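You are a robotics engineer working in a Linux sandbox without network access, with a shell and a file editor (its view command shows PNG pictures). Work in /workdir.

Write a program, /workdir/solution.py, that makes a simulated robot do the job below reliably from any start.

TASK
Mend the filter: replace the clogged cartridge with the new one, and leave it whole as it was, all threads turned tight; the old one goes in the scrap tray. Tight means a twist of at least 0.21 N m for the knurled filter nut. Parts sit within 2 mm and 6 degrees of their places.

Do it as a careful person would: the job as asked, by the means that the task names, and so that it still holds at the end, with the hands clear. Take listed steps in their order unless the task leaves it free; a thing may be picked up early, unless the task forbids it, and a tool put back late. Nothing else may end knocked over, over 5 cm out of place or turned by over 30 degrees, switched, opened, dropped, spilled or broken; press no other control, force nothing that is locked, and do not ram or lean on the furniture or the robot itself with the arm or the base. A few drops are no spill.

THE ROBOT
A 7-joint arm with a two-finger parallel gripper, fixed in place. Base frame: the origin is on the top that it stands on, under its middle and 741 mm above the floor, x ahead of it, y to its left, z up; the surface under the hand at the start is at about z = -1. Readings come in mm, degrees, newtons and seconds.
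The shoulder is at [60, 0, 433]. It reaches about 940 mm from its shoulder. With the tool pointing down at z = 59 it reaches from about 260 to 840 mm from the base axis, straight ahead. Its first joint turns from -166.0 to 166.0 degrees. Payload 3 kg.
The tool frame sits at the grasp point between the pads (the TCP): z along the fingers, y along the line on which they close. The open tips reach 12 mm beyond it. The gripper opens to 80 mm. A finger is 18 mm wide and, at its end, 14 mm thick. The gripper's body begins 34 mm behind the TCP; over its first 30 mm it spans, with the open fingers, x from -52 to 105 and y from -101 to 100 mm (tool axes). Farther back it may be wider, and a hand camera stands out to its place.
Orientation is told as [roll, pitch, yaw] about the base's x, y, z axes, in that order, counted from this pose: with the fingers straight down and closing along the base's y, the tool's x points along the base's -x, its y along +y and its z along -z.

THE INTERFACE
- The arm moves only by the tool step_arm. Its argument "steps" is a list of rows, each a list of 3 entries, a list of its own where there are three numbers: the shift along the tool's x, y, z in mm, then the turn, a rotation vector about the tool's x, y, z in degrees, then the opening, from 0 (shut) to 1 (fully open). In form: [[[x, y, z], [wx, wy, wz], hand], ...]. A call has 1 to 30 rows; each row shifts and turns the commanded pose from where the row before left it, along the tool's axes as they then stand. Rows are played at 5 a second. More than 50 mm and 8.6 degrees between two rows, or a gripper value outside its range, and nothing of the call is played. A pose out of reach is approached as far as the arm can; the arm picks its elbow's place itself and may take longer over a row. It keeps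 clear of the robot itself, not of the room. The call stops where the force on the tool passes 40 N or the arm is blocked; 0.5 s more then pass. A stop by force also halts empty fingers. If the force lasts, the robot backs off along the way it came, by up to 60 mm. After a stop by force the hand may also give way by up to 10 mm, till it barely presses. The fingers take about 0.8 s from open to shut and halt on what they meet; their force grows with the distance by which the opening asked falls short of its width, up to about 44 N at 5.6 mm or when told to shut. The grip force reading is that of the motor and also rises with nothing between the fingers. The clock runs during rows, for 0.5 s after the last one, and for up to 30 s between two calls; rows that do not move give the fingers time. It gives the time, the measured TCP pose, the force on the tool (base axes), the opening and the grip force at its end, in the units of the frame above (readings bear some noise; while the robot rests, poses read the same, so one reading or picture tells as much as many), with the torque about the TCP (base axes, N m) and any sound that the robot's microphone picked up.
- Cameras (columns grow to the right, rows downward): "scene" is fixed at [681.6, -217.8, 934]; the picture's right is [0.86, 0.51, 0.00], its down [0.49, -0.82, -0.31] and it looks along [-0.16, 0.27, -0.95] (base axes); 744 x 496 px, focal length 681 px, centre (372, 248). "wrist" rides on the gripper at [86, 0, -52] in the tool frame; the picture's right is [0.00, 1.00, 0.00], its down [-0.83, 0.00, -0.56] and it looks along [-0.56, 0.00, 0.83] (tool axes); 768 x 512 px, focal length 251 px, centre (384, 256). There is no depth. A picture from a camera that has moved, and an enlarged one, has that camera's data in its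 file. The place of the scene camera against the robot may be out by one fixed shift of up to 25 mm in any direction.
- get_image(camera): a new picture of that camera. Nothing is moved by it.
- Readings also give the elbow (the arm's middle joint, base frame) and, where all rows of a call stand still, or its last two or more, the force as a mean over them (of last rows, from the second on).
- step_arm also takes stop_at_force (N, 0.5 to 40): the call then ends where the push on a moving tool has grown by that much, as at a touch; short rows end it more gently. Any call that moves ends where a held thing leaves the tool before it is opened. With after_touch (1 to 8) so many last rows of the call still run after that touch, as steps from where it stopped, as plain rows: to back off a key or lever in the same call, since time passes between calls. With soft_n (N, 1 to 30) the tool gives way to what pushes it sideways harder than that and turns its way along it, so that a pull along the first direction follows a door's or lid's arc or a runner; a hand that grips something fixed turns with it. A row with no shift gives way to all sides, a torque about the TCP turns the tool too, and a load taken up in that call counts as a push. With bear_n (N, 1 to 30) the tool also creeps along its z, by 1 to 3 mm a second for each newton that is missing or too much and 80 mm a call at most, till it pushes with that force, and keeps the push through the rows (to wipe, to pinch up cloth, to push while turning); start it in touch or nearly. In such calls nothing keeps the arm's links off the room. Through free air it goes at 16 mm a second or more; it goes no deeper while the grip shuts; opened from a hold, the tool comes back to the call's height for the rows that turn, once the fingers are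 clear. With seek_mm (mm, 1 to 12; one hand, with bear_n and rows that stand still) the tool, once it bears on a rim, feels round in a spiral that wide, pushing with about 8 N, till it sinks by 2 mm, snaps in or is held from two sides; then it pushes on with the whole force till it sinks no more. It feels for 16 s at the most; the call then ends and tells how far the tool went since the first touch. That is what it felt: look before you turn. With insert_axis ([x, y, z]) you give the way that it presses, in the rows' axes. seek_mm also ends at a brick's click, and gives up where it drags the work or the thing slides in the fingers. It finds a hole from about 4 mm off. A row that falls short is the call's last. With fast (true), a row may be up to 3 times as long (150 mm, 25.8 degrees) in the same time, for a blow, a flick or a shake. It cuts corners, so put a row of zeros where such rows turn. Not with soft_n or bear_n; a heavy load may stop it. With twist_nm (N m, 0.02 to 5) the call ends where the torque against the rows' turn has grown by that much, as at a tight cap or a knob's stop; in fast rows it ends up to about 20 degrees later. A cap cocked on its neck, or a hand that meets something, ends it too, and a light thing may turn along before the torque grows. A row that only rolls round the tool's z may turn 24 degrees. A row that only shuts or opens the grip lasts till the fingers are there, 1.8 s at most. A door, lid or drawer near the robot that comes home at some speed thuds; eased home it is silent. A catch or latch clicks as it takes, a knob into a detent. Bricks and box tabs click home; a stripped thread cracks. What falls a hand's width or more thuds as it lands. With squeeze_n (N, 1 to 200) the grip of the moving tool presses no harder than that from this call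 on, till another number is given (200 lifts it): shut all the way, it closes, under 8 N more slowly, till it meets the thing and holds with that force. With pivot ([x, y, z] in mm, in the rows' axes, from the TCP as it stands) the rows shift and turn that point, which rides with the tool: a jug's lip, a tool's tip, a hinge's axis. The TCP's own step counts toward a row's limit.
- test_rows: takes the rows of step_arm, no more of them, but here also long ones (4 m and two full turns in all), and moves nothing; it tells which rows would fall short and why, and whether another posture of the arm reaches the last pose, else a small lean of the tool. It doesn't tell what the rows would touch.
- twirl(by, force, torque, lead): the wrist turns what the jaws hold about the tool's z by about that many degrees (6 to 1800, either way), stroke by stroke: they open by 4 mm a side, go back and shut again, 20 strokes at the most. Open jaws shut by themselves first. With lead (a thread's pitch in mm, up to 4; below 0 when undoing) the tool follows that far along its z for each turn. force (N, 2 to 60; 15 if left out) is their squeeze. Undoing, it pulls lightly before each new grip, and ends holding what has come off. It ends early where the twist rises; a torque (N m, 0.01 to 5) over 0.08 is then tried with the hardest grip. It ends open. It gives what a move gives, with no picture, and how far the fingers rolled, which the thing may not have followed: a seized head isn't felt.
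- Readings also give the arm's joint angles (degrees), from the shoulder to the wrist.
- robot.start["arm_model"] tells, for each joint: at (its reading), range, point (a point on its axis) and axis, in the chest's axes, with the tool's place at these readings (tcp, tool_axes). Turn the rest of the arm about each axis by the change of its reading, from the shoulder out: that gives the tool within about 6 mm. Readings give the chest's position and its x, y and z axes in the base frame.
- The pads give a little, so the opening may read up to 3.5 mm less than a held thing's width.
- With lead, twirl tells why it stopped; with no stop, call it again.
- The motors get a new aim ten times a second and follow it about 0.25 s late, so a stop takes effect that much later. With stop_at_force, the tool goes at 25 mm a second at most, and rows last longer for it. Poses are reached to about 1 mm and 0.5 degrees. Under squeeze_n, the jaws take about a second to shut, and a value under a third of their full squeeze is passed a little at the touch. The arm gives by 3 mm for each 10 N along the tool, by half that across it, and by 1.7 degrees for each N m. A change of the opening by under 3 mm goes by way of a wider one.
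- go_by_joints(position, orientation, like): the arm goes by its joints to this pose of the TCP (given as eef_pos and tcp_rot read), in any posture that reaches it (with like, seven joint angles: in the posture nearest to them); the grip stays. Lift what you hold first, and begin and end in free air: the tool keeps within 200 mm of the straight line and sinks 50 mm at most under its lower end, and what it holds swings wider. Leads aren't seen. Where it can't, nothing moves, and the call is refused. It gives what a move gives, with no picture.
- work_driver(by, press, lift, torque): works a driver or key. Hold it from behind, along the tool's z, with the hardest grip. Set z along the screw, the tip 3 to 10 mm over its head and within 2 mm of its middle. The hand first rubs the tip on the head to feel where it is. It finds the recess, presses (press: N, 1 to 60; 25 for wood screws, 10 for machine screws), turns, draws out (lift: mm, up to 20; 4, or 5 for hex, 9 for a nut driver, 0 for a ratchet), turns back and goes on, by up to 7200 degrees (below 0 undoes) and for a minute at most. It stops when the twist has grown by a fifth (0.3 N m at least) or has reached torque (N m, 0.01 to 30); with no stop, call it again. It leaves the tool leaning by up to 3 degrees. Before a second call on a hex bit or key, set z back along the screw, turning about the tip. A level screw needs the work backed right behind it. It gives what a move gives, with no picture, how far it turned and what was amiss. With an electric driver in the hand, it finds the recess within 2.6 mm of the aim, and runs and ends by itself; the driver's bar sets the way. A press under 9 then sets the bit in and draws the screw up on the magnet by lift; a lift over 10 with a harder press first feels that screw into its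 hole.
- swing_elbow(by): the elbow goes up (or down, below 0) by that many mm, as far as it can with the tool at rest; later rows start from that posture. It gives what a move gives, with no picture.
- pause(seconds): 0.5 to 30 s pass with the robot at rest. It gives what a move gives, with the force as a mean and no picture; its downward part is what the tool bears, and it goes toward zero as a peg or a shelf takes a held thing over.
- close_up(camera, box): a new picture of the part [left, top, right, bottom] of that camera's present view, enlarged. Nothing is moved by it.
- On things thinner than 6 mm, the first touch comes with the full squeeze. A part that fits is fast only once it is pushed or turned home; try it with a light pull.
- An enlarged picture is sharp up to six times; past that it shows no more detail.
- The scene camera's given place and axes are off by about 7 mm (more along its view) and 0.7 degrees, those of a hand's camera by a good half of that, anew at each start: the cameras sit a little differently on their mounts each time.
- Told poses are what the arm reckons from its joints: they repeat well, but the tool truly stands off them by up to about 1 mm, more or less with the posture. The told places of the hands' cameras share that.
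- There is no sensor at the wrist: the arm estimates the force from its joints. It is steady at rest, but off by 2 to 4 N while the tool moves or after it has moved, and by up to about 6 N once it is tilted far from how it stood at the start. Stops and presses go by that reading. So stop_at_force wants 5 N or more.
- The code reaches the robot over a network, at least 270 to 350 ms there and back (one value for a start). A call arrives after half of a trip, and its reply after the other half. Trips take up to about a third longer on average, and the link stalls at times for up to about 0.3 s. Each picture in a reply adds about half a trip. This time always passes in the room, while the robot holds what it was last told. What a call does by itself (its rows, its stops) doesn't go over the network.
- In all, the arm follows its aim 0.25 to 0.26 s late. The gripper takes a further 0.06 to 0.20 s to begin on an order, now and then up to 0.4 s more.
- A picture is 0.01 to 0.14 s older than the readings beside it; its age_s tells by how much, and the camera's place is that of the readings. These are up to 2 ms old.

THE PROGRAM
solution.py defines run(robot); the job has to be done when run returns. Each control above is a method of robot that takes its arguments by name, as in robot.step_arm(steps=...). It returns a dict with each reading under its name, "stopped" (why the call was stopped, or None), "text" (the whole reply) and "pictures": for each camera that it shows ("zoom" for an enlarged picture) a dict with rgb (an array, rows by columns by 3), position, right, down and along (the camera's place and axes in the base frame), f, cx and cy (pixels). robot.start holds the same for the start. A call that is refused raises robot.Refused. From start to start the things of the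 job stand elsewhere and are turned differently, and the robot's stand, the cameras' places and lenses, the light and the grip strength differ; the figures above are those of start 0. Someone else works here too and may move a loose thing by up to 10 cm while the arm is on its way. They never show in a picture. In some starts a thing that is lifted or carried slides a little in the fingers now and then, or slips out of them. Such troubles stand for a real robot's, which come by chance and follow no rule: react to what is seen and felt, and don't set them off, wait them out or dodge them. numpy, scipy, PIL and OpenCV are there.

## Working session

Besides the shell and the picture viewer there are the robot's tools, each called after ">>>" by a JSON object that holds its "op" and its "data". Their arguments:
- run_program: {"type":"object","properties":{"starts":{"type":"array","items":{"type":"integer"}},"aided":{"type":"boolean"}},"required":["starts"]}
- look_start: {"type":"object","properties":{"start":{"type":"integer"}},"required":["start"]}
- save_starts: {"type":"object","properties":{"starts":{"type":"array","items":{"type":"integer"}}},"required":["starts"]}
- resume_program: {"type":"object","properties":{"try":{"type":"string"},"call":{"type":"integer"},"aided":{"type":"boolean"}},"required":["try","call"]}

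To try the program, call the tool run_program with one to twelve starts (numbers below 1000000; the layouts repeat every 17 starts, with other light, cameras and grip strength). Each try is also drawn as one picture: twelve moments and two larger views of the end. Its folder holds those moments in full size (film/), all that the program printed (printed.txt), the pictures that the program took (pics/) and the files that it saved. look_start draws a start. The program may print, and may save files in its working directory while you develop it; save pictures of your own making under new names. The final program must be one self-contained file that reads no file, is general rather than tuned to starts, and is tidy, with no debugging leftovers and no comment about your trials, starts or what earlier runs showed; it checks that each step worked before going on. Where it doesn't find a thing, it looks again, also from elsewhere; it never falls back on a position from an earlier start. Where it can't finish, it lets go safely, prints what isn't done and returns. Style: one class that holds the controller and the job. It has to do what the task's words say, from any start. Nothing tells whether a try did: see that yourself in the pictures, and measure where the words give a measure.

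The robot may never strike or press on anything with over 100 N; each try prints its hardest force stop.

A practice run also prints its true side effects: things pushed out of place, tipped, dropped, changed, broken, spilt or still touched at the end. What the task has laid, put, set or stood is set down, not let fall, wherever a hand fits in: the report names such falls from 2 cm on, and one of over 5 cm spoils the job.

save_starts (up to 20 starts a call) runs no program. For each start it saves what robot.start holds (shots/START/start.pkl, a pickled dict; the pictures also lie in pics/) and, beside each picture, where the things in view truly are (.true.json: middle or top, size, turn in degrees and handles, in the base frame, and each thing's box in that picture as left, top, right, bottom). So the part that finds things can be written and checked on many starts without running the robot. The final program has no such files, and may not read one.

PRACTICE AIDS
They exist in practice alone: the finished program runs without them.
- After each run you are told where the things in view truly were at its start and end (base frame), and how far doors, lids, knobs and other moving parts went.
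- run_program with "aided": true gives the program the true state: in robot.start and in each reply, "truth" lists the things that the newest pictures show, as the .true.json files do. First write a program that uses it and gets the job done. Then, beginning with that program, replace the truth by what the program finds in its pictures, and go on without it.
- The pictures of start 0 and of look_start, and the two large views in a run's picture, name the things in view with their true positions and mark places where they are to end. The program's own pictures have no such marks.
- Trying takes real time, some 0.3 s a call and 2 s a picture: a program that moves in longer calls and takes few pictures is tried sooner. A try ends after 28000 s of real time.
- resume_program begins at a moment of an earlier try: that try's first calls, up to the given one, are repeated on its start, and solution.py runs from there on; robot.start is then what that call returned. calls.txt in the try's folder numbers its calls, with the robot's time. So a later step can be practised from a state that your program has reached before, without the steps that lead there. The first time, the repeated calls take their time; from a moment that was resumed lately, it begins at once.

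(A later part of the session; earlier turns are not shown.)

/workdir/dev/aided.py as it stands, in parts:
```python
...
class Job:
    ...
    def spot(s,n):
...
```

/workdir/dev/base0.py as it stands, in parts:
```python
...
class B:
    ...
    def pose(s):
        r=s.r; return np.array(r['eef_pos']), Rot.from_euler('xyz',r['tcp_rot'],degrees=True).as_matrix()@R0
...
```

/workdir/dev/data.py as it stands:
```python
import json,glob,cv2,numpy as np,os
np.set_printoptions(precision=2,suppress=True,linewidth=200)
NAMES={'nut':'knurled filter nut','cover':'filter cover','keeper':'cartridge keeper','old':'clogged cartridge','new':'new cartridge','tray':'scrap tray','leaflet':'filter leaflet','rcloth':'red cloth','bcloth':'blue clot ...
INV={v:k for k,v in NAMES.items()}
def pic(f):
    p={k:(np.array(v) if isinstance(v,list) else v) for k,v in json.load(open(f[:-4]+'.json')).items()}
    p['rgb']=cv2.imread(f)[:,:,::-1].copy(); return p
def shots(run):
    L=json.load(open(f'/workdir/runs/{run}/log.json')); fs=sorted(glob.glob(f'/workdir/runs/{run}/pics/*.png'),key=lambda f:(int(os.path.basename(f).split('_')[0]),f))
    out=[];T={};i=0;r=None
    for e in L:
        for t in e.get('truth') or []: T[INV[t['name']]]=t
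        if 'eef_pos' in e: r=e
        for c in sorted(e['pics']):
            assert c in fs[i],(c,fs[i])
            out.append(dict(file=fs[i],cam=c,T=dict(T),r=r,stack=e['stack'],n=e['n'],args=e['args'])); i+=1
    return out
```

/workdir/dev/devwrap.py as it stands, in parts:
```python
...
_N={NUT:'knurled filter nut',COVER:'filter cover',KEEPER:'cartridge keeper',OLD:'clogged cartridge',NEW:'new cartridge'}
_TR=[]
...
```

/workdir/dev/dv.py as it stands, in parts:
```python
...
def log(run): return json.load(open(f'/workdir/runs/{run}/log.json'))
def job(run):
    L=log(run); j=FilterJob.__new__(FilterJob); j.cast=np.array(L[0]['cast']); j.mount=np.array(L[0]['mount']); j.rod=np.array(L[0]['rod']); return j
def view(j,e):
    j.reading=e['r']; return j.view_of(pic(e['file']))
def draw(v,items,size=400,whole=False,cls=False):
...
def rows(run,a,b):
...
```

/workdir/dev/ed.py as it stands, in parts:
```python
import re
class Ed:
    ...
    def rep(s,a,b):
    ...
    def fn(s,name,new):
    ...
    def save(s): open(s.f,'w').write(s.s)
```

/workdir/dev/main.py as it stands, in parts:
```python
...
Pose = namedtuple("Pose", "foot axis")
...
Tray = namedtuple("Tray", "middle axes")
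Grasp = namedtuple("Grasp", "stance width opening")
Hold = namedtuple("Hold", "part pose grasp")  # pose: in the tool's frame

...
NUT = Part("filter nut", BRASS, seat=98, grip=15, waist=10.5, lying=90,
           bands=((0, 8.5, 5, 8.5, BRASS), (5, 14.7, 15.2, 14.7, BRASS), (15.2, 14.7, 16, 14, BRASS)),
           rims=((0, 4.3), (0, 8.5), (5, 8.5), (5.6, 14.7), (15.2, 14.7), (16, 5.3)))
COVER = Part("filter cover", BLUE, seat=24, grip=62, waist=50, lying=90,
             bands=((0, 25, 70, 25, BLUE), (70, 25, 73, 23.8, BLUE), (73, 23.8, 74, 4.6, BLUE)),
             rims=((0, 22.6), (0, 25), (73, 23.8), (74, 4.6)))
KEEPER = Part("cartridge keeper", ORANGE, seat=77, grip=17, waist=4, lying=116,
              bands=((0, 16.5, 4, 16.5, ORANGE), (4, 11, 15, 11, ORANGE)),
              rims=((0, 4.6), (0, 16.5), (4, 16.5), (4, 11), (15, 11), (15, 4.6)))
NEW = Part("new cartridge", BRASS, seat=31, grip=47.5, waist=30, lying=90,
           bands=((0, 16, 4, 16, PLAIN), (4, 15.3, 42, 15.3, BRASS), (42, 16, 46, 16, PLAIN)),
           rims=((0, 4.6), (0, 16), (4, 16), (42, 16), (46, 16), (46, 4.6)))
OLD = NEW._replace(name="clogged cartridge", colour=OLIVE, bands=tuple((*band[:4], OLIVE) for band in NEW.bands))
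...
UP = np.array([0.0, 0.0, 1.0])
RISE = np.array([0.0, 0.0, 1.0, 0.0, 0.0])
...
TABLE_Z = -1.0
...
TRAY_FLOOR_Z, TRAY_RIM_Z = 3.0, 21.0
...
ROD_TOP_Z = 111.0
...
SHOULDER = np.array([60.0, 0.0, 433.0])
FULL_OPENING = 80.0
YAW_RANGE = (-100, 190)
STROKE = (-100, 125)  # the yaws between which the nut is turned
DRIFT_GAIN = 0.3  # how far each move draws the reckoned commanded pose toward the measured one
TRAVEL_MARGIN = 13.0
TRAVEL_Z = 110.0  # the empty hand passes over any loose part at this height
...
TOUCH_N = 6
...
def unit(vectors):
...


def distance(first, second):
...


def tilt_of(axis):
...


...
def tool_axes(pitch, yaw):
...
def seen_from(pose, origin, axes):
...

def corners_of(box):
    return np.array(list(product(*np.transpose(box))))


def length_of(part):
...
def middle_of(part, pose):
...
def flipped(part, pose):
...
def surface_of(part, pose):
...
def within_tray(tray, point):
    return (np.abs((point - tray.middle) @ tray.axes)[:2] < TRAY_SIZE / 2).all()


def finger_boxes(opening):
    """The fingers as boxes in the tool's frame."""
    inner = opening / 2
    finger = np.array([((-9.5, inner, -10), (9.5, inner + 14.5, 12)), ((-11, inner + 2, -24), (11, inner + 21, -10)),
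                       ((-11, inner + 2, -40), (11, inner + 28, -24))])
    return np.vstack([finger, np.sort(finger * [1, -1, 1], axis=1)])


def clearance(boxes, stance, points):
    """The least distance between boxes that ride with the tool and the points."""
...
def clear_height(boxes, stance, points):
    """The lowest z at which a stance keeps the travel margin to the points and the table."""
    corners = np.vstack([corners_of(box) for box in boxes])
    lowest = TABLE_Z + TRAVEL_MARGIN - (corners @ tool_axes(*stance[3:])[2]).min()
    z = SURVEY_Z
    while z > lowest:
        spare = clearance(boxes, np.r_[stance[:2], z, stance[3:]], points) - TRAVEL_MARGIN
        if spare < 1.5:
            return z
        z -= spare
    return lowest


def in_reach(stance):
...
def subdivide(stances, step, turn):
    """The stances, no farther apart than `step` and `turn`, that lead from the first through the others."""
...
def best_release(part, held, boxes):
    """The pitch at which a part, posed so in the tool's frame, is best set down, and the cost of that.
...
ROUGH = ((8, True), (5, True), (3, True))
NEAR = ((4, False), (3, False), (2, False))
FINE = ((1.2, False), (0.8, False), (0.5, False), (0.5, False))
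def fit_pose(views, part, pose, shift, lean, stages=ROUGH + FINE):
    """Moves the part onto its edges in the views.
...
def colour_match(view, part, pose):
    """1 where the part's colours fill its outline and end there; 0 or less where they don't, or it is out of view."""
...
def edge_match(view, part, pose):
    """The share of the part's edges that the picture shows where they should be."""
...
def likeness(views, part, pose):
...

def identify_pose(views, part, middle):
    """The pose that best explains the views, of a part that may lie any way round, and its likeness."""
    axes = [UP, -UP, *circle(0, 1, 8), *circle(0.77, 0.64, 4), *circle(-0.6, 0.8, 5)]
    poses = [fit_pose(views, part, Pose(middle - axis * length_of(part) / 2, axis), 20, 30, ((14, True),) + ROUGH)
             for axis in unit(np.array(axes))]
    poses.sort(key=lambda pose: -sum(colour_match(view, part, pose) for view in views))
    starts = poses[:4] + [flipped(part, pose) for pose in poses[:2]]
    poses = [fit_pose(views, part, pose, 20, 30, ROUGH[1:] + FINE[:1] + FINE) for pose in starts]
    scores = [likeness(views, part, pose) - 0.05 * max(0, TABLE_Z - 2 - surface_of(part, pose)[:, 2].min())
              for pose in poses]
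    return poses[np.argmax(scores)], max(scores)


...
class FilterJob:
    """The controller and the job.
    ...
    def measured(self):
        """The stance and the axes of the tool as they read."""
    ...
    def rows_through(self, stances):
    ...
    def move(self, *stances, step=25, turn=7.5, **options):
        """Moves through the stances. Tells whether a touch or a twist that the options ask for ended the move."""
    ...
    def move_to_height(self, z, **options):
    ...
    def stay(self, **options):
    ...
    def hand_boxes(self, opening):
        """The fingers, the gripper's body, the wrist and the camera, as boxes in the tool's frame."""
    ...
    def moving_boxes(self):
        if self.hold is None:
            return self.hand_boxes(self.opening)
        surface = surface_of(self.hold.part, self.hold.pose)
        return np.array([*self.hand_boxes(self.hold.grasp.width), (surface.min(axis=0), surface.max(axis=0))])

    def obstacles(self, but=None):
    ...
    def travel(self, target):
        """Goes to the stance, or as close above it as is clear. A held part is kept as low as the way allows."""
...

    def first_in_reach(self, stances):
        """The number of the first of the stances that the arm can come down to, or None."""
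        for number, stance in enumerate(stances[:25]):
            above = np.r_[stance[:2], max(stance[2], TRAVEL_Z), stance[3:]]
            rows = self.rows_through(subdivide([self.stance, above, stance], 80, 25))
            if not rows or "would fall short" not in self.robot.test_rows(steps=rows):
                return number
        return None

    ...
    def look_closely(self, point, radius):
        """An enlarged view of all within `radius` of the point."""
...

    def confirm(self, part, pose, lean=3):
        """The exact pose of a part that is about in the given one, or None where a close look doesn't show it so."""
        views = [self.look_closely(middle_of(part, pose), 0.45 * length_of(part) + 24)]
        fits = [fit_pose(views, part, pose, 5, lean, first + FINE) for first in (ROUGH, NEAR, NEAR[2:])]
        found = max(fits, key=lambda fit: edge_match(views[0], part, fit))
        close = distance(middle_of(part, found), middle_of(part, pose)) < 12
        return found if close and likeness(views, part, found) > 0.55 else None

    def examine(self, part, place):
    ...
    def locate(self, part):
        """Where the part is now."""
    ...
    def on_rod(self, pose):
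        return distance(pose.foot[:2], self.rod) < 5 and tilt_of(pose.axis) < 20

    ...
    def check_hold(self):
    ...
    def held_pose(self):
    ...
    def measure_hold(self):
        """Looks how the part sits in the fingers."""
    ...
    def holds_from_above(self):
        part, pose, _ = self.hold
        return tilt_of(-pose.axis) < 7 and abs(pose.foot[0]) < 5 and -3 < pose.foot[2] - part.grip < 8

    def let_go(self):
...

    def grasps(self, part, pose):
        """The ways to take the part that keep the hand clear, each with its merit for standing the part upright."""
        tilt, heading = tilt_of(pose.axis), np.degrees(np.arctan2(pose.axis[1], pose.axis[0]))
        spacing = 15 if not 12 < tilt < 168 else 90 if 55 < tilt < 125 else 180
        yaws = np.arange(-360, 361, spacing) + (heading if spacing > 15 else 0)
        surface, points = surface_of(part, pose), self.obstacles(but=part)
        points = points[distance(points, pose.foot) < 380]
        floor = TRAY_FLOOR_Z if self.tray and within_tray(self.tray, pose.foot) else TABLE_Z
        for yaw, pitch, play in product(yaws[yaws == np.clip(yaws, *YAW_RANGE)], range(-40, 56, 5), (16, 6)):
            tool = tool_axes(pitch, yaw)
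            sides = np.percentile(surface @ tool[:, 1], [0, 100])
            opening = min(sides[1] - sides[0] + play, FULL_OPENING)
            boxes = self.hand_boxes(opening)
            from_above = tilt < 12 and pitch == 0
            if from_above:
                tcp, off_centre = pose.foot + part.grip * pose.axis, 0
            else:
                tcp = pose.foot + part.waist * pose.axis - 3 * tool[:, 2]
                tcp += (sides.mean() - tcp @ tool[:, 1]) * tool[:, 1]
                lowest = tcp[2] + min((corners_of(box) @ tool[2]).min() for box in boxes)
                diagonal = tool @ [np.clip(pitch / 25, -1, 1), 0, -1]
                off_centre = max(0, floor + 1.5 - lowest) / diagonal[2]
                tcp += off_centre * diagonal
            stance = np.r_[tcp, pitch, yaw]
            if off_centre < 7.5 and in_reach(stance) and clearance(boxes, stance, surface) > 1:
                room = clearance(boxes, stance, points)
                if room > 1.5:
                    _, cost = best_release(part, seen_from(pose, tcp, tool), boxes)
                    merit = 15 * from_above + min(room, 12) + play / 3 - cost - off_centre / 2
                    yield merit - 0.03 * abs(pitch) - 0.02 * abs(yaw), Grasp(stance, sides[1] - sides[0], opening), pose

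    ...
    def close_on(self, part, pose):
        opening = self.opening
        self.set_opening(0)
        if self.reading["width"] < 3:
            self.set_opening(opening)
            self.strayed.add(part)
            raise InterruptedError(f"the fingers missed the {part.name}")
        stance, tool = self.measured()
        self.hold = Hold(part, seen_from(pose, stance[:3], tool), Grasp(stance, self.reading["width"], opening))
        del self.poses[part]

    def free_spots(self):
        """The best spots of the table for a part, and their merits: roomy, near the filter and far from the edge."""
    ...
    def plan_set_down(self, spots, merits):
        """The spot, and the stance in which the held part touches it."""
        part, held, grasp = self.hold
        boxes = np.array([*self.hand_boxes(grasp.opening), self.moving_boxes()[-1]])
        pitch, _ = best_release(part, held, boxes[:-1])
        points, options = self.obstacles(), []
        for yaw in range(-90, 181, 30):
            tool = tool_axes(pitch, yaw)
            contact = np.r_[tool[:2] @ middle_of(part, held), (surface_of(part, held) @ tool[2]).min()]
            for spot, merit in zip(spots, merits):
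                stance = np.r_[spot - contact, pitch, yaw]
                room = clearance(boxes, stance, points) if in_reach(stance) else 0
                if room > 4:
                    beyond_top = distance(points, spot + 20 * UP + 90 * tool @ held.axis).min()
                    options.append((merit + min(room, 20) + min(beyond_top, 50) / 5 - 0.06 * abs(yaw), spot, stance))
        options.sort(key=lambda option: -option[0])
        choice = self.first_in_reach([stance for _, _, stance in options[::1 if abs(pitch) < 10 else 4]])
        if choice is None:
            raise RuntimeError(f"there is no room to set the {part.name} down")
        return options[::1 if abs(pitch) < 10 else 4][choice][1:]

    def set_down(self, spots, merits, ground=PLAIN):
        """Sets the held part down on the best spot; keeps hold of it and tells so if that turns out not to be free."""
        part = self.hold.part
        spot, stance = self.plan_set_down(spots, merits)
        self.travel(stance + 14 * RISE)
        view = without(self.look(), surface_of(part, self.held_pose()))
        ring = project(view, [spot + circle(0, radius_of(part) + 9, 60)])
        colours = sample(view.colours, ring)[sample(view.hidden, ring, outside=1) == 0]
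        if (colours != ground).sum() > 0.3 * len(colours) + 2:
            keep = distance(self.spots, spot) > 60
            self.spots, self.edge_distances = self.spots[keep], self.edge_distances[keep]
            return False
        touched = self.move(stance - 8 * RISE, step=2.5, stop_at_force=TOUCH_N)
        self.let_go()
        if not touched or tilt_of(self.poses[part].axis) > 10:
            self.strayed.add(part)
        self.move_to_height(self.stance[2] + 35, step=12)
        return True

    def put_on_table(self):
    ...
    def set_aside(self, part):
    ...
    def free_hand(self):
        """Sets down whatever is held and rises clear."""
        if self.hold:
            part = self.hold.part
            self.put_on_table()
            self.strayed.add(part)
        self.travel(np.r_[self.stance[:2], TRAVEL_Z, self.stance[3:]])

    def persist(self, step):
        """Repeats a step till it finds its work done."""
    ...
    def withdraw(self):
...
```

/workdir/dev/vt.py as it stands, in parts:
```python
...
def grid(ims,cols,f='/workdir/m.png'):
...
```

>>> {"op": "run_program", "data": {"starts": [1,2,4,5,6,7], "aided": true}}

```text
start 1: the program ran to its end; ended at 602 s after 361 calls; force stops 0; side effects: none; picture: runs/013_start1/film.png
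truly, at the start (base frame, mm): new cartridge middle [721.0, -91.0, 22.0], turned 3.0 degrees; filter cover middle [660.0, 39.0, 61.0], turned 0.0 degrees; knurled filter nut middle [660.0, 39.0, 106.0], turned 0.0 degrees; scrap tray top [510.0, 49.0, 3.0], turned 180.0 degrees; filter leaflet middle [610.0, 283.0, 131.0], turned -5.0 degrees; scrap tray middle [510.0, 49.0, 10.0], turned 0.0 degrees; blue cloth middle [291.0, 128.0, 15.0], its own corners [[288.0, 183.0, -1.0], [258.0, 139.0, -1.0], [294.0, 48.0, 1.0], [362.0, 134.0, 0.0]], 24% lying open; red cloth middle [291.0, -48.0, 16.0], its own corners [[352.0, -57.0, -1.0], [280.0, -119.0, 1.0], [243.0, -23.0, -1.0], [241.0, -45.0, 59.0]], 20% lying open
truly, at the end (base frame, mm): filter cover middle [660.0, 39.0, 61.0], turned 0.0 degrees; knurled filter nut middle [660.0, 39.0, 106.0], turned -61.0 degrees; clogged cartridge middle [510.0, 49.0, 26.0], turned 0.0 degrees; scrap tray top [510.0, 49.0, 3.0], turned 180.0 degrees; scrap tray middle [510.0, 49.0, 10.0], turned 0.0 degrees; filter leaflet middle [610.0, 283.0, 131.0], turned -5.0 degrees; blue cloth middle [291.0, 128.0, 15.0], its own corners [[288.0, 183.0, -1.0], [258.0, 139.0, -1.0], [294.0, 48.0, 1.0], [362.0, 134.0, 0.0]], 24% lying open; red cloth middle [291.0, -48.0, 16.0], its own corners [[352.0, -57.0, -1.0], [280.0, -119.0, 1.0], [243.0, -23.0, -1.0], [241.0, -45.0, 59.0]], 20% lying open
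The filter is mended.

start 2: the program ran to its end; ended at 603 s after 369 calls; force stops 0; side effects: none; picture: runs/013_start2/film.png
truly, at the start (base frame, mm): new cartridge middle [490.0, -44.0, 22.0], turned 171.0 degrees; filter cover middle [610.0, -61.0, 61.0], turned 0.0 degrees; knurled filter nut middle [610.0, -61.0, 106.0], turned 0.0 degrees; scrap tray top [565.0, -165.0, 3.0], turned 130.0 degrees; scrap tray middle [565.0, -165.0, 10.0], turned -50.0 degrees; red cloth middle [241.0, -147.0, 16.0], its own corners [[302.0, -157.0, -1.0], [230.0, -218.0, 1.0], [193.0, -123.0, -1.0], [191.0, -145.0, 59.0]], 20% lying open; blue cloth middle [241.0, 28.0, 15.0], its own corners [[238.0, 83.0, -1.0], [208.0, 39.0, -1.0], [244.0, -52.0, 1.0], [312.0, 34.0, 0.0]], 24% lying open
truly, at the end (base frame, mm): filter cover middle [611.0, -61.0, 61.0], turned 71.0 degrees; knurled filter nut middle [610.0, -61.0, 106.0], turned -53.0 degrees; clogged cartridge middle [566.0, -164.0, 26.0], turned 29.0 degrees; scrap tray top [565.0, -165.0, 3.0], turned 130.0 degrees; scrap tray middle [565.0, -165.0, 10.0], turned -50.0 degrees; filter leaflet middle [686.0, 170.0, 131.0], turned -18.0 degrees
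Trying again: the filter cover slipped out of the fingers.
The filter is mended.

start 4: the program ran to its end; ended at 370 s after 227 calls; force stops 2, the hardest at 40 N; side effects: none; picture: runs/013_start4/film.png
truly, at the start (base frame, mm): new cartridge middle [563.0, -100.0, 22.0], turned -125.0 degrees; filter cover middle [610.0, 39.0, 61.0], turned 0.0 degrees; knurled filter nut middle [610.0, 39.0, 106.0], turned 0.0 degrees; scrap tray top [436.0, -68.0, 3.0], turned -49.0 degrees; scrap tray middle [436.0, -68.0, 10.0], turned 131.0 degrees; filter leaflet middle [648.0, 218.0, 131.0], turned 12.0 degrees
truly, at the end (base frame, mm): new cartridge middle [610.0, 39.0, 54.0], turned -125.0 degrees; cartridge keeper middle [618.0, -25.0, 6.0], turned -6.0 degrees; filter cover middle [758.0, 31.0, 36.0], turned 0.0 degrees; knurled filter nut middle [711.0, -28.0, 7.0], turned -177.0 degrees; clogged cartridge middle [436.0, -67.0, 26.0], turned 7.0 degrees; scrap tray top [436.0, -68.0, 3.0], turned -49.0 degrees; filter leaflet middle [648.0, 218.0, 131.0], turned 12.0 degrees; scrap tray middle [436.0, -68.0, 10.0], turned 131.0 degrees
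Trying again: the arm fell short (stopped in row 3: the force on the tool passed its limit at 40 N (the readings are from after the stop); the commanded pose is now the measured one).
Trying again: the arm fell short (stopped in row 1: the force on the tool passed its limit at 40 N (the readings are from after the stop); the commanded pose is now the measured one).
Stopped, as the cartridge keeper lies where the hand can't take it. Not done: fit the keeper; fit the cover; screw the nut on tight; check that the clogged cartridge is still in the tray.

start 5: the program ran to its end; ended at 580 s after 357 calls; force stops 0; side effects: none; picture: runs/013_start5/film.png
truly, at the start (base frame, mm): new cartridge middle [668.0, -38.0, 22.0], turned 154.0 degrees; filter cover middle [760.0, 89.0, 61.0], turned 0.0 degrees; knurled filter nut middle [760.0, 89.0, 106.0], turned 0.0 degrees; scrap tray top [610.0, 99.0, 3.0], turned 180.0 degrees; blue cloth middle [391.0, 178.0, 15.0], its own corners [[388.0, 233.0, -1.0], [358.0, 189.0, -1.0], [394.0, 98.0, 1.0], [462.0, 184.0, 0.0]], 24% lying open; scrap tray middle [610.0, 99.0, 10.0], turned 0.0 degrees; red cloth middle [391.0, 3.0, 16.0], its own corners [[452.0, -7.0, -1.0], [380.0, -68.0, 1.0], [343.0, 27.0, -1.0], [342.0, 5.0, 59.0]], 20% lying open
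truly, at the end (base frame, mm): filter cover middle [760.0, 89.0, 61.0], turned 104.0 degrees; knurled filter nut middle [760.0, 89.0, 106.0], turned -76.0 degrees; clogged cartridge middle [611.0, 99.0, 26.0], turned -30.0 degrees; scrap tray top [610.0, 99.0, 3.0], turned 180.0 degrees; scrap tray middle [610.0, 99.0, 10.0], turned 0.0 degrees; filter leaflet middle [817.0, 324.0, 131.0], turned 13.0 degrees; blue cloth middle [391.0, 178.0, 15.0], its own corners [[388.0, 233.0, -1.0], [358.0, 189.0, -1.0], [394.0, 98.0, 1.0], [462.0, 184.0, 0.0]], 24% lying open; red cloth middle [391.0, 3.0, 16.0], its own corners [[452.0, -7.0, -1.0], [380.0, -68.0, 1.0], [343.0, 27.0, -1.0], [342.0, 5.0, 59.0]], 20% lying open
Trying again: the filter cover isn't where it was seen.
The filter is mended.

start 6: the program ran to its end; ended at 614 s after 384 calls; force stops 0; side effects: none; picture: runs/013_start6/film.png
truly, at the start (base frame, mm): new cartridge middle [475.0, -56.0, 22.0], turned -112.0 degrees; filter cover middle [660.0, 89.0, 61.0], turned 0.0 degrees; knurled filter nut middle [660.0, 89.0, 106.0], turned 0.0 degrees; scrap tray top [519.0, 74.0, 3.0], turned -20.0 degrees; blue cloth middle [291.0, 178.0, 15.0], its own corners [[288.0, 233.0, -1.0], [258.0, 189.0, -1.0], [294.0, 98.0, 1.0], [362.0, 184.0, 0.0]], 24% lying open; filter leaflet middle [773.0, 375.0, 131.0], turned 0.0 degrees; scrap tray middle [519.0, 74.0, 10.0], turned 160.0 degrees
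truly, at the end (base frame, mm): filter cover middle [661.0, 89.0, 61.0], turned 0.0 degrees; knurled filter nut middle [660.0, 89.0, 106.0], turned -136.0 degrees; clogged cartridge middle [519.0, 75.0, 26.0], turned 30.0 degrees; scrap tray top [519.0, 74.0, 3.0], turned -20.0 degrees; scrap tray middle [519.0, 74.0, 10.0], turned 160.0 degrees; red cloth middle [291.0, 2.0, 16.0], its own corners [[352.0, -7.0, -1.0], [280.0, -69.0, 1.0], [243.0, 27.0, -1.0], [242.0, 5.0, 59.0]], 20% lying open; blue cloth middle [291.0, 178.0, 15.0], its own corners [[288.0, 233.0, -1.0], [258.0, 189.0, -1.0], [294.0, 98.0, 1.0], [362.0, 184.0, 0.0]], 24% lying open; filter leaflet middle [773.0, 375.0, 131.0], turned 0.0 degrees
The filter is mended.

start 7: the program ran to its end; ended at 554 s after 347 calls; force stops 0; side effects: none; picture: runs/013_start7/film.png
truly, at the start (base frame, mm): new cartridge middle [650.0, -128.0, 22.0], turned -166.0 degrees; filter cover middle [660.0, -11.0, 61.0], turned 0.0 degrees; knurled filter nut middle [660.0, -11.0, 106.0], turned 0.0 degrees; scrap tray top [510.0, -1.0, 3.0], turned 180.0 degrees; red cloth middle [291.0, -98.0, 16.0], its own corners [[352.0, -107.0, -1.0], [280.0, -169.0, 1.0], [243.0, -73.0, -1.0], [241.0, -95.0, 59.0]], 20% lying open; scrap tray middle [510.0, -1.0, 10.0], turned 0.0 degrees
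truly, at the end (base frame, mm): filter cover middle [660.0, -11.0, 61.0], turned 0.0 degrees; knurled filter nut middle [660.0, -11.0, 106.0], turned -120.0 degrees; clogged cartridge middle [510.0, -1.0, 26.0], turned 0.0 degrees; scrap tray top [510.0, -1.0, 3.0], turned 180.0 degrees; scrap tray middle [510.0, -1.0, 10.0], turned 0.0 degrees; filter leaflet middle [630.0, 222.0, 131.0], turned 14.0 degrees; blue cloth middle [291.0, 78.0, 15.0], its own corners [[288.0, 133.0, -1.0], [258.0, 89.0, -1.0], [294.0, -2.0, 1.0], [362.0, 84.0, 0.0]], 24% lying open; red cloth middle [291.0, -98.0, 16.0], its own corners [[352.0, -107.0, -1.0], [280.0, -169.0, 1.0], [243.0, -73.0, -1.0], [241.0, -95.0, 59.0]], 20% lying open
The filter is mended.
```

```bash
cd /workdir && dev/tr.sh runs/013_*
```

```text
== runs/013_start1 359 t598 | The filter is mended.
   32 t54 examine new like 0.86 mid [721.1 -92.1 21.7] tilt 0.1 | err [ 0.1 -1.1 -0.3] 0
   189 t321 SEEK
   197 t329 confirm keeper like 0.06 NONE | true [493.0, -126.0, 6.0] 0
   210 t351 examine keeper like 0.95 mid [ 484.5 -145.7 5.9] tilt 0.2 | err [ 0.5 -0.7 -0.1] 0
   340 t571 twist 0.35 True yaw 45.3 tq 0.06 grip 32.2;   346 t580 twist 0.42 True yaw 44.3 tq -0.06 grip 32.6;   352 t590 twist 0.58 False yaw -14.5 tq 0.07 grip 32.5;
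== runs/013_start2 367 t599 | The filter is mended.
   34 t58 examine new like 0.86 mid [489.4 -44.1 21.4] tilt 0.1 | err [-0.6 -0.1 -0.6] 0
   127 t222 EXC the cover slipped out of the fingers at [608.7 -60.9 185.5 0.2 0.1]
   138 t240 examine cover like 0.86 mid [609.2 -58.6 68.5] tilt 2.6 | err [-0.8 0.4 0.5] 3
   253 t408 confirm cover like 0.69 mid [608.6 -61. 61.7] tilt 1.3 | err [-2.4 -0. 0.7] 0
   348 t573 twist 0.35 True yaw 54.7 tq -0.08 grip 39.0;   354 t581 twist 0.42 True yaw 45.0 tq 0.13 grip 39.0;   360 t592 twist 0.58 True yaw -9.7 tq -0.1 grip 39.2;
== runs/013_start4 225 t362 | Stopped, as the cartridge keeper lies where the hand can't take it. Not done: fit the keep
   32 t54 examine new like 0.82 mid [562.5 -99.5 21.2] tilt 0.1 | err [-0.5 0.5 -0.8] 0
   108 t191 EXC the arm fell short (stopped in row 3: the force on the tool passed its limit at 40 N (the readings are from after the stop); the commande
   110 t193 EXC the arm fell short (stopped in row 1: the force on the tool passed its limit at 40 N (the readings are from after the stop); the commande
   130 t226 examine nut like 0.85 mid [709.6 -27.2 6.4] tilt 0.1 | err [-1.4 0.8 -0.6] 0
   137 t238 confirm cover like 0.70 mid [608. 39.8 61.2] tilt 1.2 | err [-2. 0.8 0.2] 0
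   212 t340 confirm keeper like 0.18 NONE | true [618.0, -25.0, 6.0] 0
   225 t362 examine keeper like 0.90 mid [617.2 -24.4 5.7] tilt 0.3 | err [-0.8 0.6 -0.3] 0
   225 t362 EXC the keeper lies where the hand can't take it at [614.6 -25. 90.6 0.2 150.1]

== runs/013_start5 355 t576 | The filter is mended.
   32 t55 examine new like 0.86 mid [667.5 -38.9 21.6] tilt 0.1 | err [-0.5 -0.9 -0.4] 0
   116 t205 confirm cover like 0.69 mid [758.9 87.8 60.9] tilt 1.3 | err [-1.1 -1.2 -0.1] 0
   128 t220 confirm cover like 0.61 mid [750.6 -6.6 44.7] tilt 1.0 | err [-0.4 -0.6 8.7] 0
   132 t226 EXC the cover isn't where it was seen at [751. -6. 70. 0.3 30.3]
   144 t245 examine cover like 0.93 mid [750.5 -6.8 35.6] tilt 0.1 | err [-0.5 -0.8 -0.4] 0
   240 t387 confirm cover like 0.68 mid [758.4 88.2 61.6] tilt 0.9 | err [-1.6 -1.8 0.6] 0
   336 t553 twist 0.35 True yaw 62.6 tq -0.44 grip 40.9;   342 t560 twist 0.42 True yaw 58.6 tq -0.06 grip 41.2;   348 t568 twist 0.58 True yaw 25.1 tq 0.03 grip 41.0;
== runs/013_start6 382 t610 | The filter is mended.
   34 t59 examine new like 0.86 mid [473.9 -56.1 21.8] tilt 0.0 | err [-1.1 -0.1 -0.2] 0
   128 t218 confirm cover like 0.70 mid [657.9 88.5 61.4] tilt 1.1 | err [-2.1 -0.5 0.4] 0
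   204 t321 confirm keeper like 0.00 NONE | true [791.0, 112.0, 6.0] 0
   217 t344 examine keeper like 0.95 mid [789.6 111.8 5.7] tilt 0.3 | err [-1.4 -0.2 -0.3] 0
   232 t374 SEEK
   254 t405 confirm cover like 0.68 mid [657.5 88.3 61.9] tilt 1.0 | err [-3.5 -0.7 0.9] 0
   350 t567 twist 0.35 True yaw 65.5 tq -0.17 grip 44.9;   356 t578 twist 0.42 False yaw 0.6 tq 0.22 grip 44.9;   363 t588 twist 0.35 True yaw 118.2 tq -0.07 grip 43.6;   369 t595 twist 0.42 True yaw 57.7 tq 0.0 grip 44.7;   375 t602 twist 0.58 True yaw 26.4 tq 0.16 grip 44.7;
== runs/013_start7 345 t550 | The filter is mended.
   32 t53 examine new like 0.81 mid [ 650.4 -127.2 21.4] tilt 0.2 | err [ 0.4 0.8 -0.6] 0
   189 t305 SEEK
   230 t359 confirm cover like 0.66 mid [658.8 -10.1 62. ] tilt 1.1 | err [-2.2 0.9 1. ] 0
   326 t524 twist 0.35 True yaw 47.0 tq -0.26 grip 33.1;   332 t531 twist 0.42 True yaw 46.1 tq -0.26 grip 33.3;   338 t542 twist 0.58 False yaw -14.6 tq 0.13 grip 33.0;
```

```bash
cd /workdir/dev && sed -n '/^9[0-9] /,/^13[0-9] /p' ../runs/013_start4/trace.txt | cut -c1-140 | head -24; python3 - <<'E'
from dv import *
rows('013_start4',101,112)
ims=[]
for run,n in (('013_start5',128),('013_start7',230)):
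    j=job(run); e={e['n']:e for e in shots(run)}[n]; v=view(j,e); p=Pose(np.array(e['T']['cover']['centre'])+[0,0,-37],UP)
    for first in (ROUGH,NEAR,NEAR[2:]):
        q=fit_pose([v],COVER,p,5,3,first+FINE); print(q.foot-p.foot,tilt_of(q.axis),edge_match(v,COVER,q),colour_match(v,COVER,q))
    ims+=[draw(v,[(COVER,q)],400),draw(v,[(COVER,q)],400,cls=True)]
grid(ims,4)
E
```

```text
90 t161 > close_on filter nut [610.1  39.9 120.2   0.1 -99.9] w 28.8
94 t168 > let_go  [609.9  39.5 120.6   0.1 125.1] w 43.7
97 t173   confirm filter nut like 0.83 mid [609.5  41.2 114. ] tilt 0.1 | err [-0.5  2.2  1. ] 0
98 t174 > close_on filter nut [609.9  39.6 121.2   0.  -99.7] w 29.4
102 t182 > let_go  [609.7  39.8 121.7   0.1 125. ] w 43.3
105 t187   confirm filter nut like 0.83 mid [609.4  41.5 114.5] tilt 0.3 | err [-0.6  2.5  0.5] 0
106 t188 > close_on filter nut [610.2  40.2 121.6  -0.1 -99.9] w 28.8
108 t191 EXC the arm fell short (stopped in row 3: the force on the tool passed its limit at 40 N (the readings are from after the stop); th
108 t191 > free_hand 
108 t191 > set_down 
110 t193 EXC the arm fell short (stopped in row 1: the force on the tool passed its limit at 40 N (the readings are from after the stop); th
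110 t193 > free_hand 
110 t193 > set_down 
115 t202 > let_go  [711.  -27.3  19.8  -0.3   0.2] w 43.3
118 t206 > search filter nut
130 t226   examine filter nut like 0.85 mid [709.6 -27.2   6.4] tilt 0.1 | err [-1.4  0.8 -0.6] 0
101 180.7 [609.1, 39.6, 125.7] [0.1, 0.1, 125.0] [2.8, 1.3, 0.6] 29.4 {'stop_at_force': 6} 5 stopped in row 5: the force on the tool changed by ['move', 'move_to_height', 'unscrew_nut']
102 181.8 [609.6, 39.8, 121.8] [0.0, 0.1, 125.0] [5.9, -2.2, 3.5] 29.4 {} 1  ['move', 'move_to_height', 'unscrew_nut']
103 183.7 [609.7, 39.8, 121.7] [0.1, 0.1, 125.0] [2.1, -0.7, 1.7] 43.3 {} 1  ['stay', 'set_opening', 'let_go']
104 186.9 [607.9, 40.2, 120.9] [0.2, 0.0, -100.4] [-0.3, -1.4, 0.3] 43.3 {} 12  ['move', 'roll_to', 'grip_nut']
106 188.5 [608.2, 40.4, 121.2] [0.2, -0.1, -99.9] [0.7, -1.0, 0.7] 43.3 {} 1  ['move', 'grip_nut', 'unscrew_nut']
107 190.0 [610.2, 40.2, 121.6] [0.5, -0.1, -99.9] [5.4, -0.1, -0.1] 28.8 {} 1  ['stay', 'set_opening', 'close_on']
108 191.2 [610.2, 39.6, 122.0] [-0.3, -0.2, -87.2] [0.4, 2.0, 1.7] 29.4 {} 12 stopped in row 3: the force on the tool passed its ['move', 'roll_to', 'unscrew_nut']
110 193.3 [610.1, 39.5, 125.0] [0.0, -0.3, -87.3] [1.1, 1.3, 0.1] 29.2 {} 1 stopped in row 1: the force on the tool passed its ['move', 'travel', 'set_down']
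112 195.4 [609.6, 39.4, 139.4] [-0.1, -0.3, -87.3] [0.9, -0.5, -0.6] 29.2 {} 1  ['move', 'travel', 'set_down']
[-0.66 -0.69 -0.49] 0.13354120136089276 0.9106529209621993 0.9337176240269729
[-0.66 -0.69 -0.49] 0.133506782976208 0.9106529209621993 0.9337176240269729
[-0.66 -0.69 -0.49] 0.1334272851455166 0.9106529209621993 0.9337176240269729
[ 0.81  0.89 -1.89] 1.2523848232162953 0.5536480686695279 0.7777183882214312
[-2.91  0.76  1.  ] 1.0301891579157525 0.5964912280701754 0.7295258497897603
[-0.41  0.7   0.3 ] 0.1142755054434779 0.8181818181818182 0.7460089957817707
```

View /workdir/m.png

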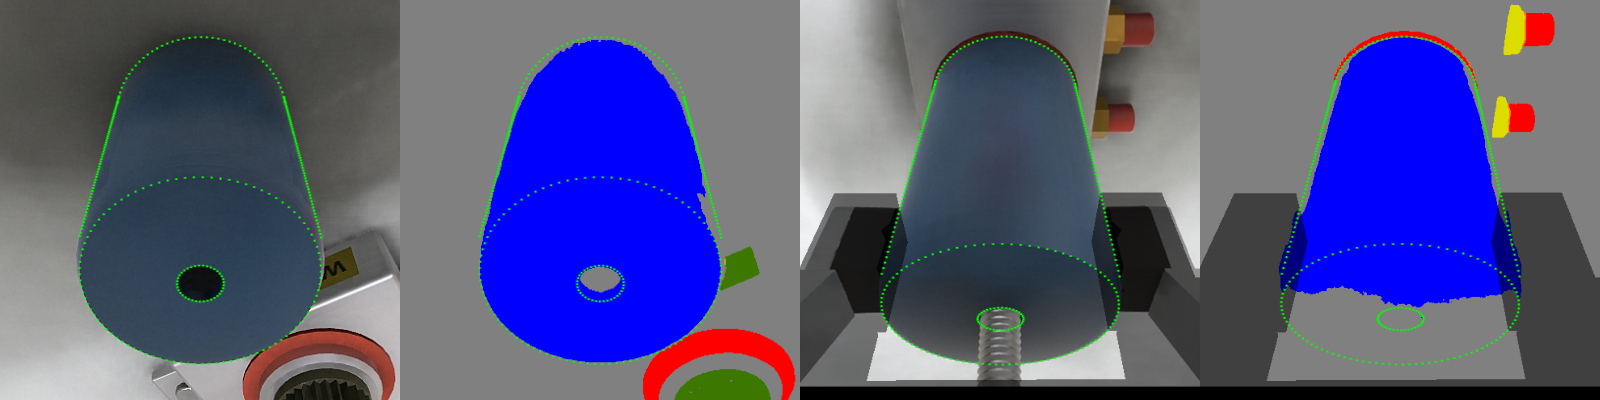

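```bash
cd /workdir/dev && sed -n '/^11[0-9] /,/^13[0-9] /p' ../runs/013_start5/trace.txt | cut -c1-140 | head -14; cat > t8.py <<'E'
from dv import *
import sys,time
rng=np.random.default_rng(0); R={}
def A(v,part,pose):
    return max([fit_pose([v],part,pose,5,3,f+FINE) for f in (ROUGH,NEAR,NEAR[2:])],key=lambda q:edge_match(v,part,q))
def B(v,part,pose):
    q=A(v,part,pose); d=unit(middle_of(part,q)-v.eye)
    return max([q]+[fit_pose([v],part,q._replace(foot=q.foot+k*d),5,3,NEAR[2:]+FINE) for k in (-8,-3,3,8)],key=lambda q:edge_match(v,part,q))
def C(v,part,pose):
    q=A(v,part,pose)
    return max([q]+[fit_pose([v],part,pose._replace(foot=pose.foot+k*pose.axis),5,3,NEAR[2:]+FINE) for k in (-9,-6,-3,3)],key=lambda q:edge_match(v,part,q))
for run in sorted(glob.glob('../runs/013*'))+['../runs/011_start0']:
    run=os.path.basename(run); j=job(run); S=shots(run); off=j.rod-S[3]['T']['cover']['centre'][:2]
    for e in S:
        if 'confirm' in e['stack'] and distance(e['T']['cover']['centre'][:2],e['r']['eef_pos'][:2])<6 and distance(e['T']['cover']['centre'][:2],e['T']['nut']['centre'][:2])>30 and e['T']['cover']['tilt']<2:
            v=view(j,e); p=Pose(np.array(e['T']['cover']['centre'])+[*off,-37],UP)
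            for k in range(2):
                p0=Pose(p.foot+rng.normal(0,[1.2,1.2,3]),UP)
                for f in (A,B,C):
                    q=f(v,COVER,p0); R.setdefault(f.__name__,[]).append([distance(q.foot,p.foot),distance(q.foot+74*q.axis,p.foot+74*UP),edge_match(v,COVER,q)])
for k,x in R.items(): x=np.array(x); print(k,len(x),(x[:,:2].max(1)>2).mean(),(x[:,:2].max(1)>4).mean(),np.percentile(x[:,2],[2,10,50]))
E
python3 t8.py
```

```text
112 t200   confirm filter cover like 0.91 mid [759.8  88.   60.8] tilt 0.1 | err [-0.2 -1.  -0.2] 0
112 t200 > take filter cover
116 t205   confirm filter cover like 0.69 mid [758.9  87.8  60.9] tilt 1.3 | err [-1.1 -1.2 -0.1] 0
116 t205 > close_on filter cover [759.8  88.3  86.1  -0.1  -0.1] w 49.7
119 t209   confirm filter cover like 0.82 mid [759.7  87.3  70.4] tilt 0.1 | err [-0.3 -0.7  0.4] 0
119 t209 > set_down 
124 t217 > let_go  [751.8  -3.7  75.2  -0.1  60. ] w 66.2
128 t220   confirm filter cover like 0.61 mid [750.6  -6.6  44.7] tilt 1.0 | err [-0.4 -0.6  8.7] 0
128 t220 > take filter cover
132 t226   confirm filter cover like 0.83 mid [750.7  -6.7  35.5] tilt 0.2 | err [-0.3 -0.7 -0.5] 0
A 136 0.11764705882352941 0.022058823529411766 [0.51 0.63 0.9 ]
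B 136 0.058823529411764705 0.014705882352941176 [0.61 0.66 0.91]
C 136 0.051470588235294115 0.0 [0.6  0.7  0.91]
```

```bash
cd /workdir/dev && python3 - <<'E'
from dv import *
rows('013_start5',120,126)
L=log('013_start5')
print(L[124]['stopped']); print([(e['n'],[t['centre'] for t in e['truth'] if t['name']=='filter cover']) for e in L[121:127] if e.get('truth')])
for r in sorted(glob.glob('../runs/013*')):
    L=log(os.path.basename(r)); print([ (e['eef_pos'][2],(e['stopped'] or '')[15:17]) for e in L if 'stop_at_force' in e['args'] and e['stack'][1]=='set_down'])
E
```

```text
121 212.1 [759.5, 87.9, 185.2] [0.2, 0.2, 0.0] [2.2, -1.0, -2.1] 49.7 {} 6  ['move', 'travel', 'set_down']
122 214.7 [752.0, -3.1, 75.7] [-0.2, -0.1, 59.9] [3.4, 0.1, 0.7] 50.5 {} 9  ['move', 'travel', 'set_down']
124 216.7 [751.7, -3.8, 75.3] [-0.2, -0.1, 60.0] [1.9, -0.1, 1.3] 49.1 {'stop_at_force': 6} 9 stopped in row 3: the force on the tool changed by ['move', 'set_down', 'put_on_table']
125 217.9 [751.8, -3.7, 75.2] [-0.2, -0.1, 60.0] [2.6, 0.0, 0.3] 66.2 {} 1  ['stay', 'set_opening', 'let_go']
126 219.3 [751.2, -3.7, 109.9] [-0.2, -0.1, 60.0] [3.3, -0.7, -0.2] 66.2 {} 3  ['move', 'move_to_height', 'set_down']
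stopped in row 3: the force on the tool changed by as much as was asked; the commanded pose now lies on the row's line, as far along as the tool got
[(121, [[760.0, 88.0, 160.0]]), (122, [[751.0, -6.0, 36.0]]), (123, [[750.0, -6.0, 36.0]]), (124, [[751.0, -6.0, 36.0]]), (125, [[751.0, -6.0, 36.0]]), (126, [[751.0, -6.0, 36.0]])]
[(13.7, '8:'), (60.9, '9:'), (16.0, '8:'), (50.1, '8:')]
[(15.7, '8:'), (60.4, '9:'), (15.5, '8:'), (49.6, '8:')]
[(19.8, '6:'), (60.6, '9:'), (15.9, '8:'), (50.3, '8:')]
[(14.2, '8:'), (75.3, '3:'), (15.5, '8:'), (49.9, '8:')]
[(14.8, '8:'), (60.6, '9:'), (15.1, '9:'), (50.2, '8:')]
[(13.9, '8:'), (60.4, '9:'), (15.7, '8:'), (50.6, '8:')]
```

```bash
cd /workdir/dev && python3 - <<'E'
from ed import *
e=Ed()
e.rep('def identify_pose(','''def refine_pose(view, part, pose, lean):
    """The best fit near the pose, from which the part may also have slid down."""
    fits = [fit_pose([view], part, pose, 5, lean, stages + FINE) for stages in (ROUGH, NEAR)]
    fits += [fit_pose([view], part, pose._replace(foot=pose.foot - slide * UP), 5, lean, NEAR[2:] + FINE)
             for slide in range(-3, int(length_of(part) / 4) + 3, 3)]
    return max(fits, key=lambda fit: edge_match(view, part, fit) + 0.4 * colour_match(view, part, fit))


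def identify_pose(''')
e.fn('confirm','''
    def confirm(self, part, pose, lean=3):
        """The exact pose of a part that is about in the given one, or None where a close look doesn't show it so."""
        view = self.look_closely(middle_of(part, pose), 0.45 * length_of(part) + 24)
        found = refine_pose(view, part, pose, lean)
        close = distance(found.foot[:2], pose.foot[:2]) < 15 and found.axis @ pose.axis > 0.9
        return found if close and likeness([view], part, found) > 0.55 else None
''')
e.fn('grasps','''
    def grasps(self, part, pose):
        """The ways to take the part that keep the hand clear, each with its merit for standing the part upright."""
        tilt, heading = tilt_of(pose.axis), np.degrees(np.arctan2(pose.axis[1], pose.axis[0]))
        spacing = 15 if not 12 < tilt < 168 else 90 if 55 < tilt < 125 else 180
        yaws = np.arange(-360, 361, spacing) + (heading if spacing > 15 else 0)
        surface, points = surface_of(part, pose), self.obstacles(but=part)
        points = points[distance(points, pose.foot) < 380]
        waist, lowest_allowed = part.waist, 1.5 + (TRAY_FLOOR_Z if within_tray(self.tray, pose.foot) else TABLE_Z)
        if tilt < 12:
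            waist, lowest_allowed = part.grip - 5, pose.foot[2] + part.grip - FINGER_TIP
        for yaw, pitch, play in product(yaws[yaws == np.clip(yaws, *YAW_RANGE)], range(-40, 56, 5), (16, 6)):
            tool = tool_axes(pitch, yaw)
            sides = np.percentile(surface @ tool[:, 1], [0, 100])
            opening = min(sides[1] - sides[0] + play, FULL_OPENING)
            boxes = self.hand_boxes(opening)
            tcp = pose.foot + waist * pose.axis - 3 * tool[:, 2]
            tcp += (sides.mean() - tcp @ tool[:, 1]) * tool[:, 1]
            diagonal = tool @ [np.clip(pitch / 25, -1, 1), 0, -1]  # from the pad's lowest point to its middle
            off_centre = max(0, lowest_allowed - tcp[2] - (corners_of(boxes) @ tool[2]).min()) / diagonal[2]
            stance = np.r_[tcp + off_centre * diagonal, pitch, yaw]
            if off_centre < 7.5 and in_reach(stance) and clearance(boxes, stance, surface) > 1:
                room = clearance(boxes, stance, points)
                if room > 1.5:
                    _, cost = best_release(part, seen_from(pose, stance[:3], tool), boxes)
                    merit = 15 * (tilt < 12 and pitch == 0) + min(room, 12) + play / 3 - cost - off_centre / 2
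                    yield merit - 0.03 * abs(pitch) - 0.02 * abs(yaw), stance, opening, pose
''')
e.fn('corners_of','''
def corners_of(boxes):
    boxes = np.reshape(boxes, (-1, 2, 3))
    return boxes[:, list(product((0, 1), repeat=3)), (0, 1, 2)].reshape(-1, 3)
''')
e.rep('''    corners = np.vstack([corners_of(box) for box in boxes])
    lowest = TABLE_Z + TRAVEL_MARGIN - (corners @''','''    lowest = TABLE_Z + TRAVEL_MARGIN - (corners_of(boxes) @''')
e.rep('''    corners = np.vstack([corners_of(box) for box in boxes])
    sink = np.maximum(0, (surface_of(part, held) @ ups.T).min(axis=0) - (corners @''','''    sink = np.maximum(0, (surface_of(part, held) @ ups.T).min(axis=0) - (corners_of(boxes) @''')
e.rep("FULL_OPENING = 80.0\n","FULL_OPENING = 80.0\nFINGER_TIP = 12.0\n")
e.rep("(9.5, inner + 14.5, 12)), ((-11, inner + 2, -24), (11, inner + 21, -10)),\n","(9.5, inner + 14.5, FINGER_TIP)),\n                       ((-11, inner + 2, -24), (11, inner + 21, -10)),\n")
e.rep('Grasp = namedtuple("Grasp", "stance width opening")\nHold = namedtuple("Hold", "part pose grasp")  # pose: in the tool\'s frame','Hold = namedtuple("Hold", "part pose width opening")  # the pose in the tool\'s frame; the opening that frees the part')
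e.s=e.s.replace('hold.grasp.','hold.').replace("part, pose, _ = self.hold","part, pose = self.hold.part, self.hold.pose").replace("part, held, grasp = self.hold","part, held = self.hold.part, self.hold.pose").replace("self.hand_boxes(grasp.opening)","self.hand_boxes(self.hold.opening)")
e.rep('Grasp(stance, self.reading["width"], opening))','self.reading["width"], opening)')
e.fn('take','''
    def plan_grasp(self, part):
        """The stance and opening with which to take the part, and its pose; None if there is no room for the hand."""
        pose = self.poses[part]
        either_end = part in (NEW, OLD) and tilt_of(pose.axis) > 60
        options = [*self.grasps(part, pose), *(self.grasps(part, flipped(part, pose)) if either_end else ())]
        return self.best_in_reach(options)

    def take(self, part):
        """Takes hold of a part that has just been located, and lifts it a little."""
        grasp = self.plan_grasp(part)
        if grasp is None:
            raise RuntimeError(f"the {part.name} lies where the hand can't take it")
        stance, self.opening, pose = grasp
        self.travel(stance + 28 * RISE)
        if abs(self.reading["width"] - self.opening) > 2:
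            self.stay()
        touched = self.move(stance, stop_at_force=TOUCH_N + 2) and self.stance[2] > stance[2] + 3
        found = None if touched else self.confirm(part, pose)
        if found is None or distance(middle_of(part, found), middle_of(part, pose)) > 6:
            self.strayed.add(part)
            raise InterruptedError(f"the {part.name} isn't where it was seen")
        shift = (middle_of(part, found) - middle_of(part, pose) + stance[:3] - self.measured()[0][:3])[:2]
        if np.hypot(*shift) > 1.2:
            self.move(self.stance + np.r_[shift, 0, 0, 0])
        self.close_on(part, found)
        self.move_to_height(self.stance[2] + 10, step=5)
        self.measure_hold()
''')
e.fn('first_in_reach','''
    def best_in_reach(self, options):
        """Of options (merit, stance, ...), the rest of the best one that the arm can come down to, or None."""
        failed = []
        for _, stance, *rest in sorted(options, key=lambda option: -option[0]):
            if len(failed) < 30 and all(distance(stance[:3], other[:3]) > 50 or distance(stance[3:], other[3:]) > 6
                                        for other in failed):
                above = np.r_[stance[:2], max(stance[2], TRAVEL_Z), stance[3:]]
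                rows = self.rows_through(subdivide([self.stance, above, stance], 80, 25))
                if "would fall short" not in self.robot.test_rows(steps=rows):
                    return (stance, *rest)
                failed.append(stance)
        return None
''')
e.rep('''0.06 * abs(yaw), spot, stance))
        options.sort(key=lambda option: -option[0])
        choice = self.first_in_reach([stance for _, _, stance in options[::1 if abs(pitch) < 10 else 4]])
        if choice is None:
            raise RuntimeError(f"there is no room to set the {part.name} down")
        return options[::1 if abs(pitch) < 10 else 4][choice][1:]
''','''0.06 * abs(yaw), stance, spot))
        best = self.best_in_reach(options)
        if best is None:
            raise RuntimeError(f"there is no room to set the {part.name} down")
        return best
''')
e.rep('"""The spot, and the stance in which the held part touches it."""','"""The stance in which the held part touches the best of the spots, and that spot."""')
e.rep("spot, stance = self.plan_set_down","stance, spot = self.plan_set_down")
e.rep('''        if self.hold:
            part = self.hold.part
            self.put_on_table()''','''        if self.hold and self.hold.part is NUT and self.on_rod(self.held_pose()):
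            self.let_go()
        elif self.hold:
            part = self.hold.part
            self.put_on_table()''')
e.rep("return distance(pose.foot[:2], self.rod) < 5 and tilt_of(pose.axis) < 20","return distance(pose.foot[:2], self.rod) < 5 and pose.foot[2] < ROD_TOP_Z and tilt_of(pose.axis) < 20")
e.rep("    return (np.abs((point - tray.middle)","    return tray is not None and (np.abs((point - tray.middle)")
e.save()
E
cat > droptest.py <<'E'


def _run(robot):
    j=FilterJob(robot); rng=np.random.default_rng(int(abs(robot.start['eef_pos'][1])*10)+SEED)
    j.persist(j.survey); j.persist(lambda:j.locate(NEW))
    for p in (NUT,COVER,KEEPER): j.persist(lambda:j.set_aside(p))
    for k in range(ROUNDS):
        for p in (NUT,KEEPER,NEW,COVER,OLD):
            if p in j.strayed: continue
            try:
                j.locate(p); j.take(p); sp,m=j.free_spots(); q=sp[rng.integers(len(sp))]
                j.travel(np.r_[q[:2],p.grip+rng.uniform(25,60),rng.choice([-60,-45,50]),rng.choice([-90,0,90]) if np.hypot(*q[:2])<650 else 90]); j.hold=j.hold._replace(width=200); _TR.append(f'{robot.n} t0 DROP {p.name}'); j.check_hold()
            except (InterruptedError,RuntimeError): pass
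            try: j.free_hand(); j.persist(lambda:j.set_aside(p)); _TR.append(f"DROP RESULT {p.name} {robot.T[_N[p]]['centre']} {robot.T[_N[p]]['tilt']}")
            except (RuntimeError,InterruptedError) as e: _TR.append(f"DROP FAILED {e} {robot.T[_N[p]]['centre']} {robot.T[_N[p]]['tilt']}"); j.strayed.add(p); j.withdraw()
print=lambda *a:None
E
(cat main.py devwrap.py droptest.py; echo "SEED,ROUNDS=0,1") > ../solution.py
```

```text
(no output)
```

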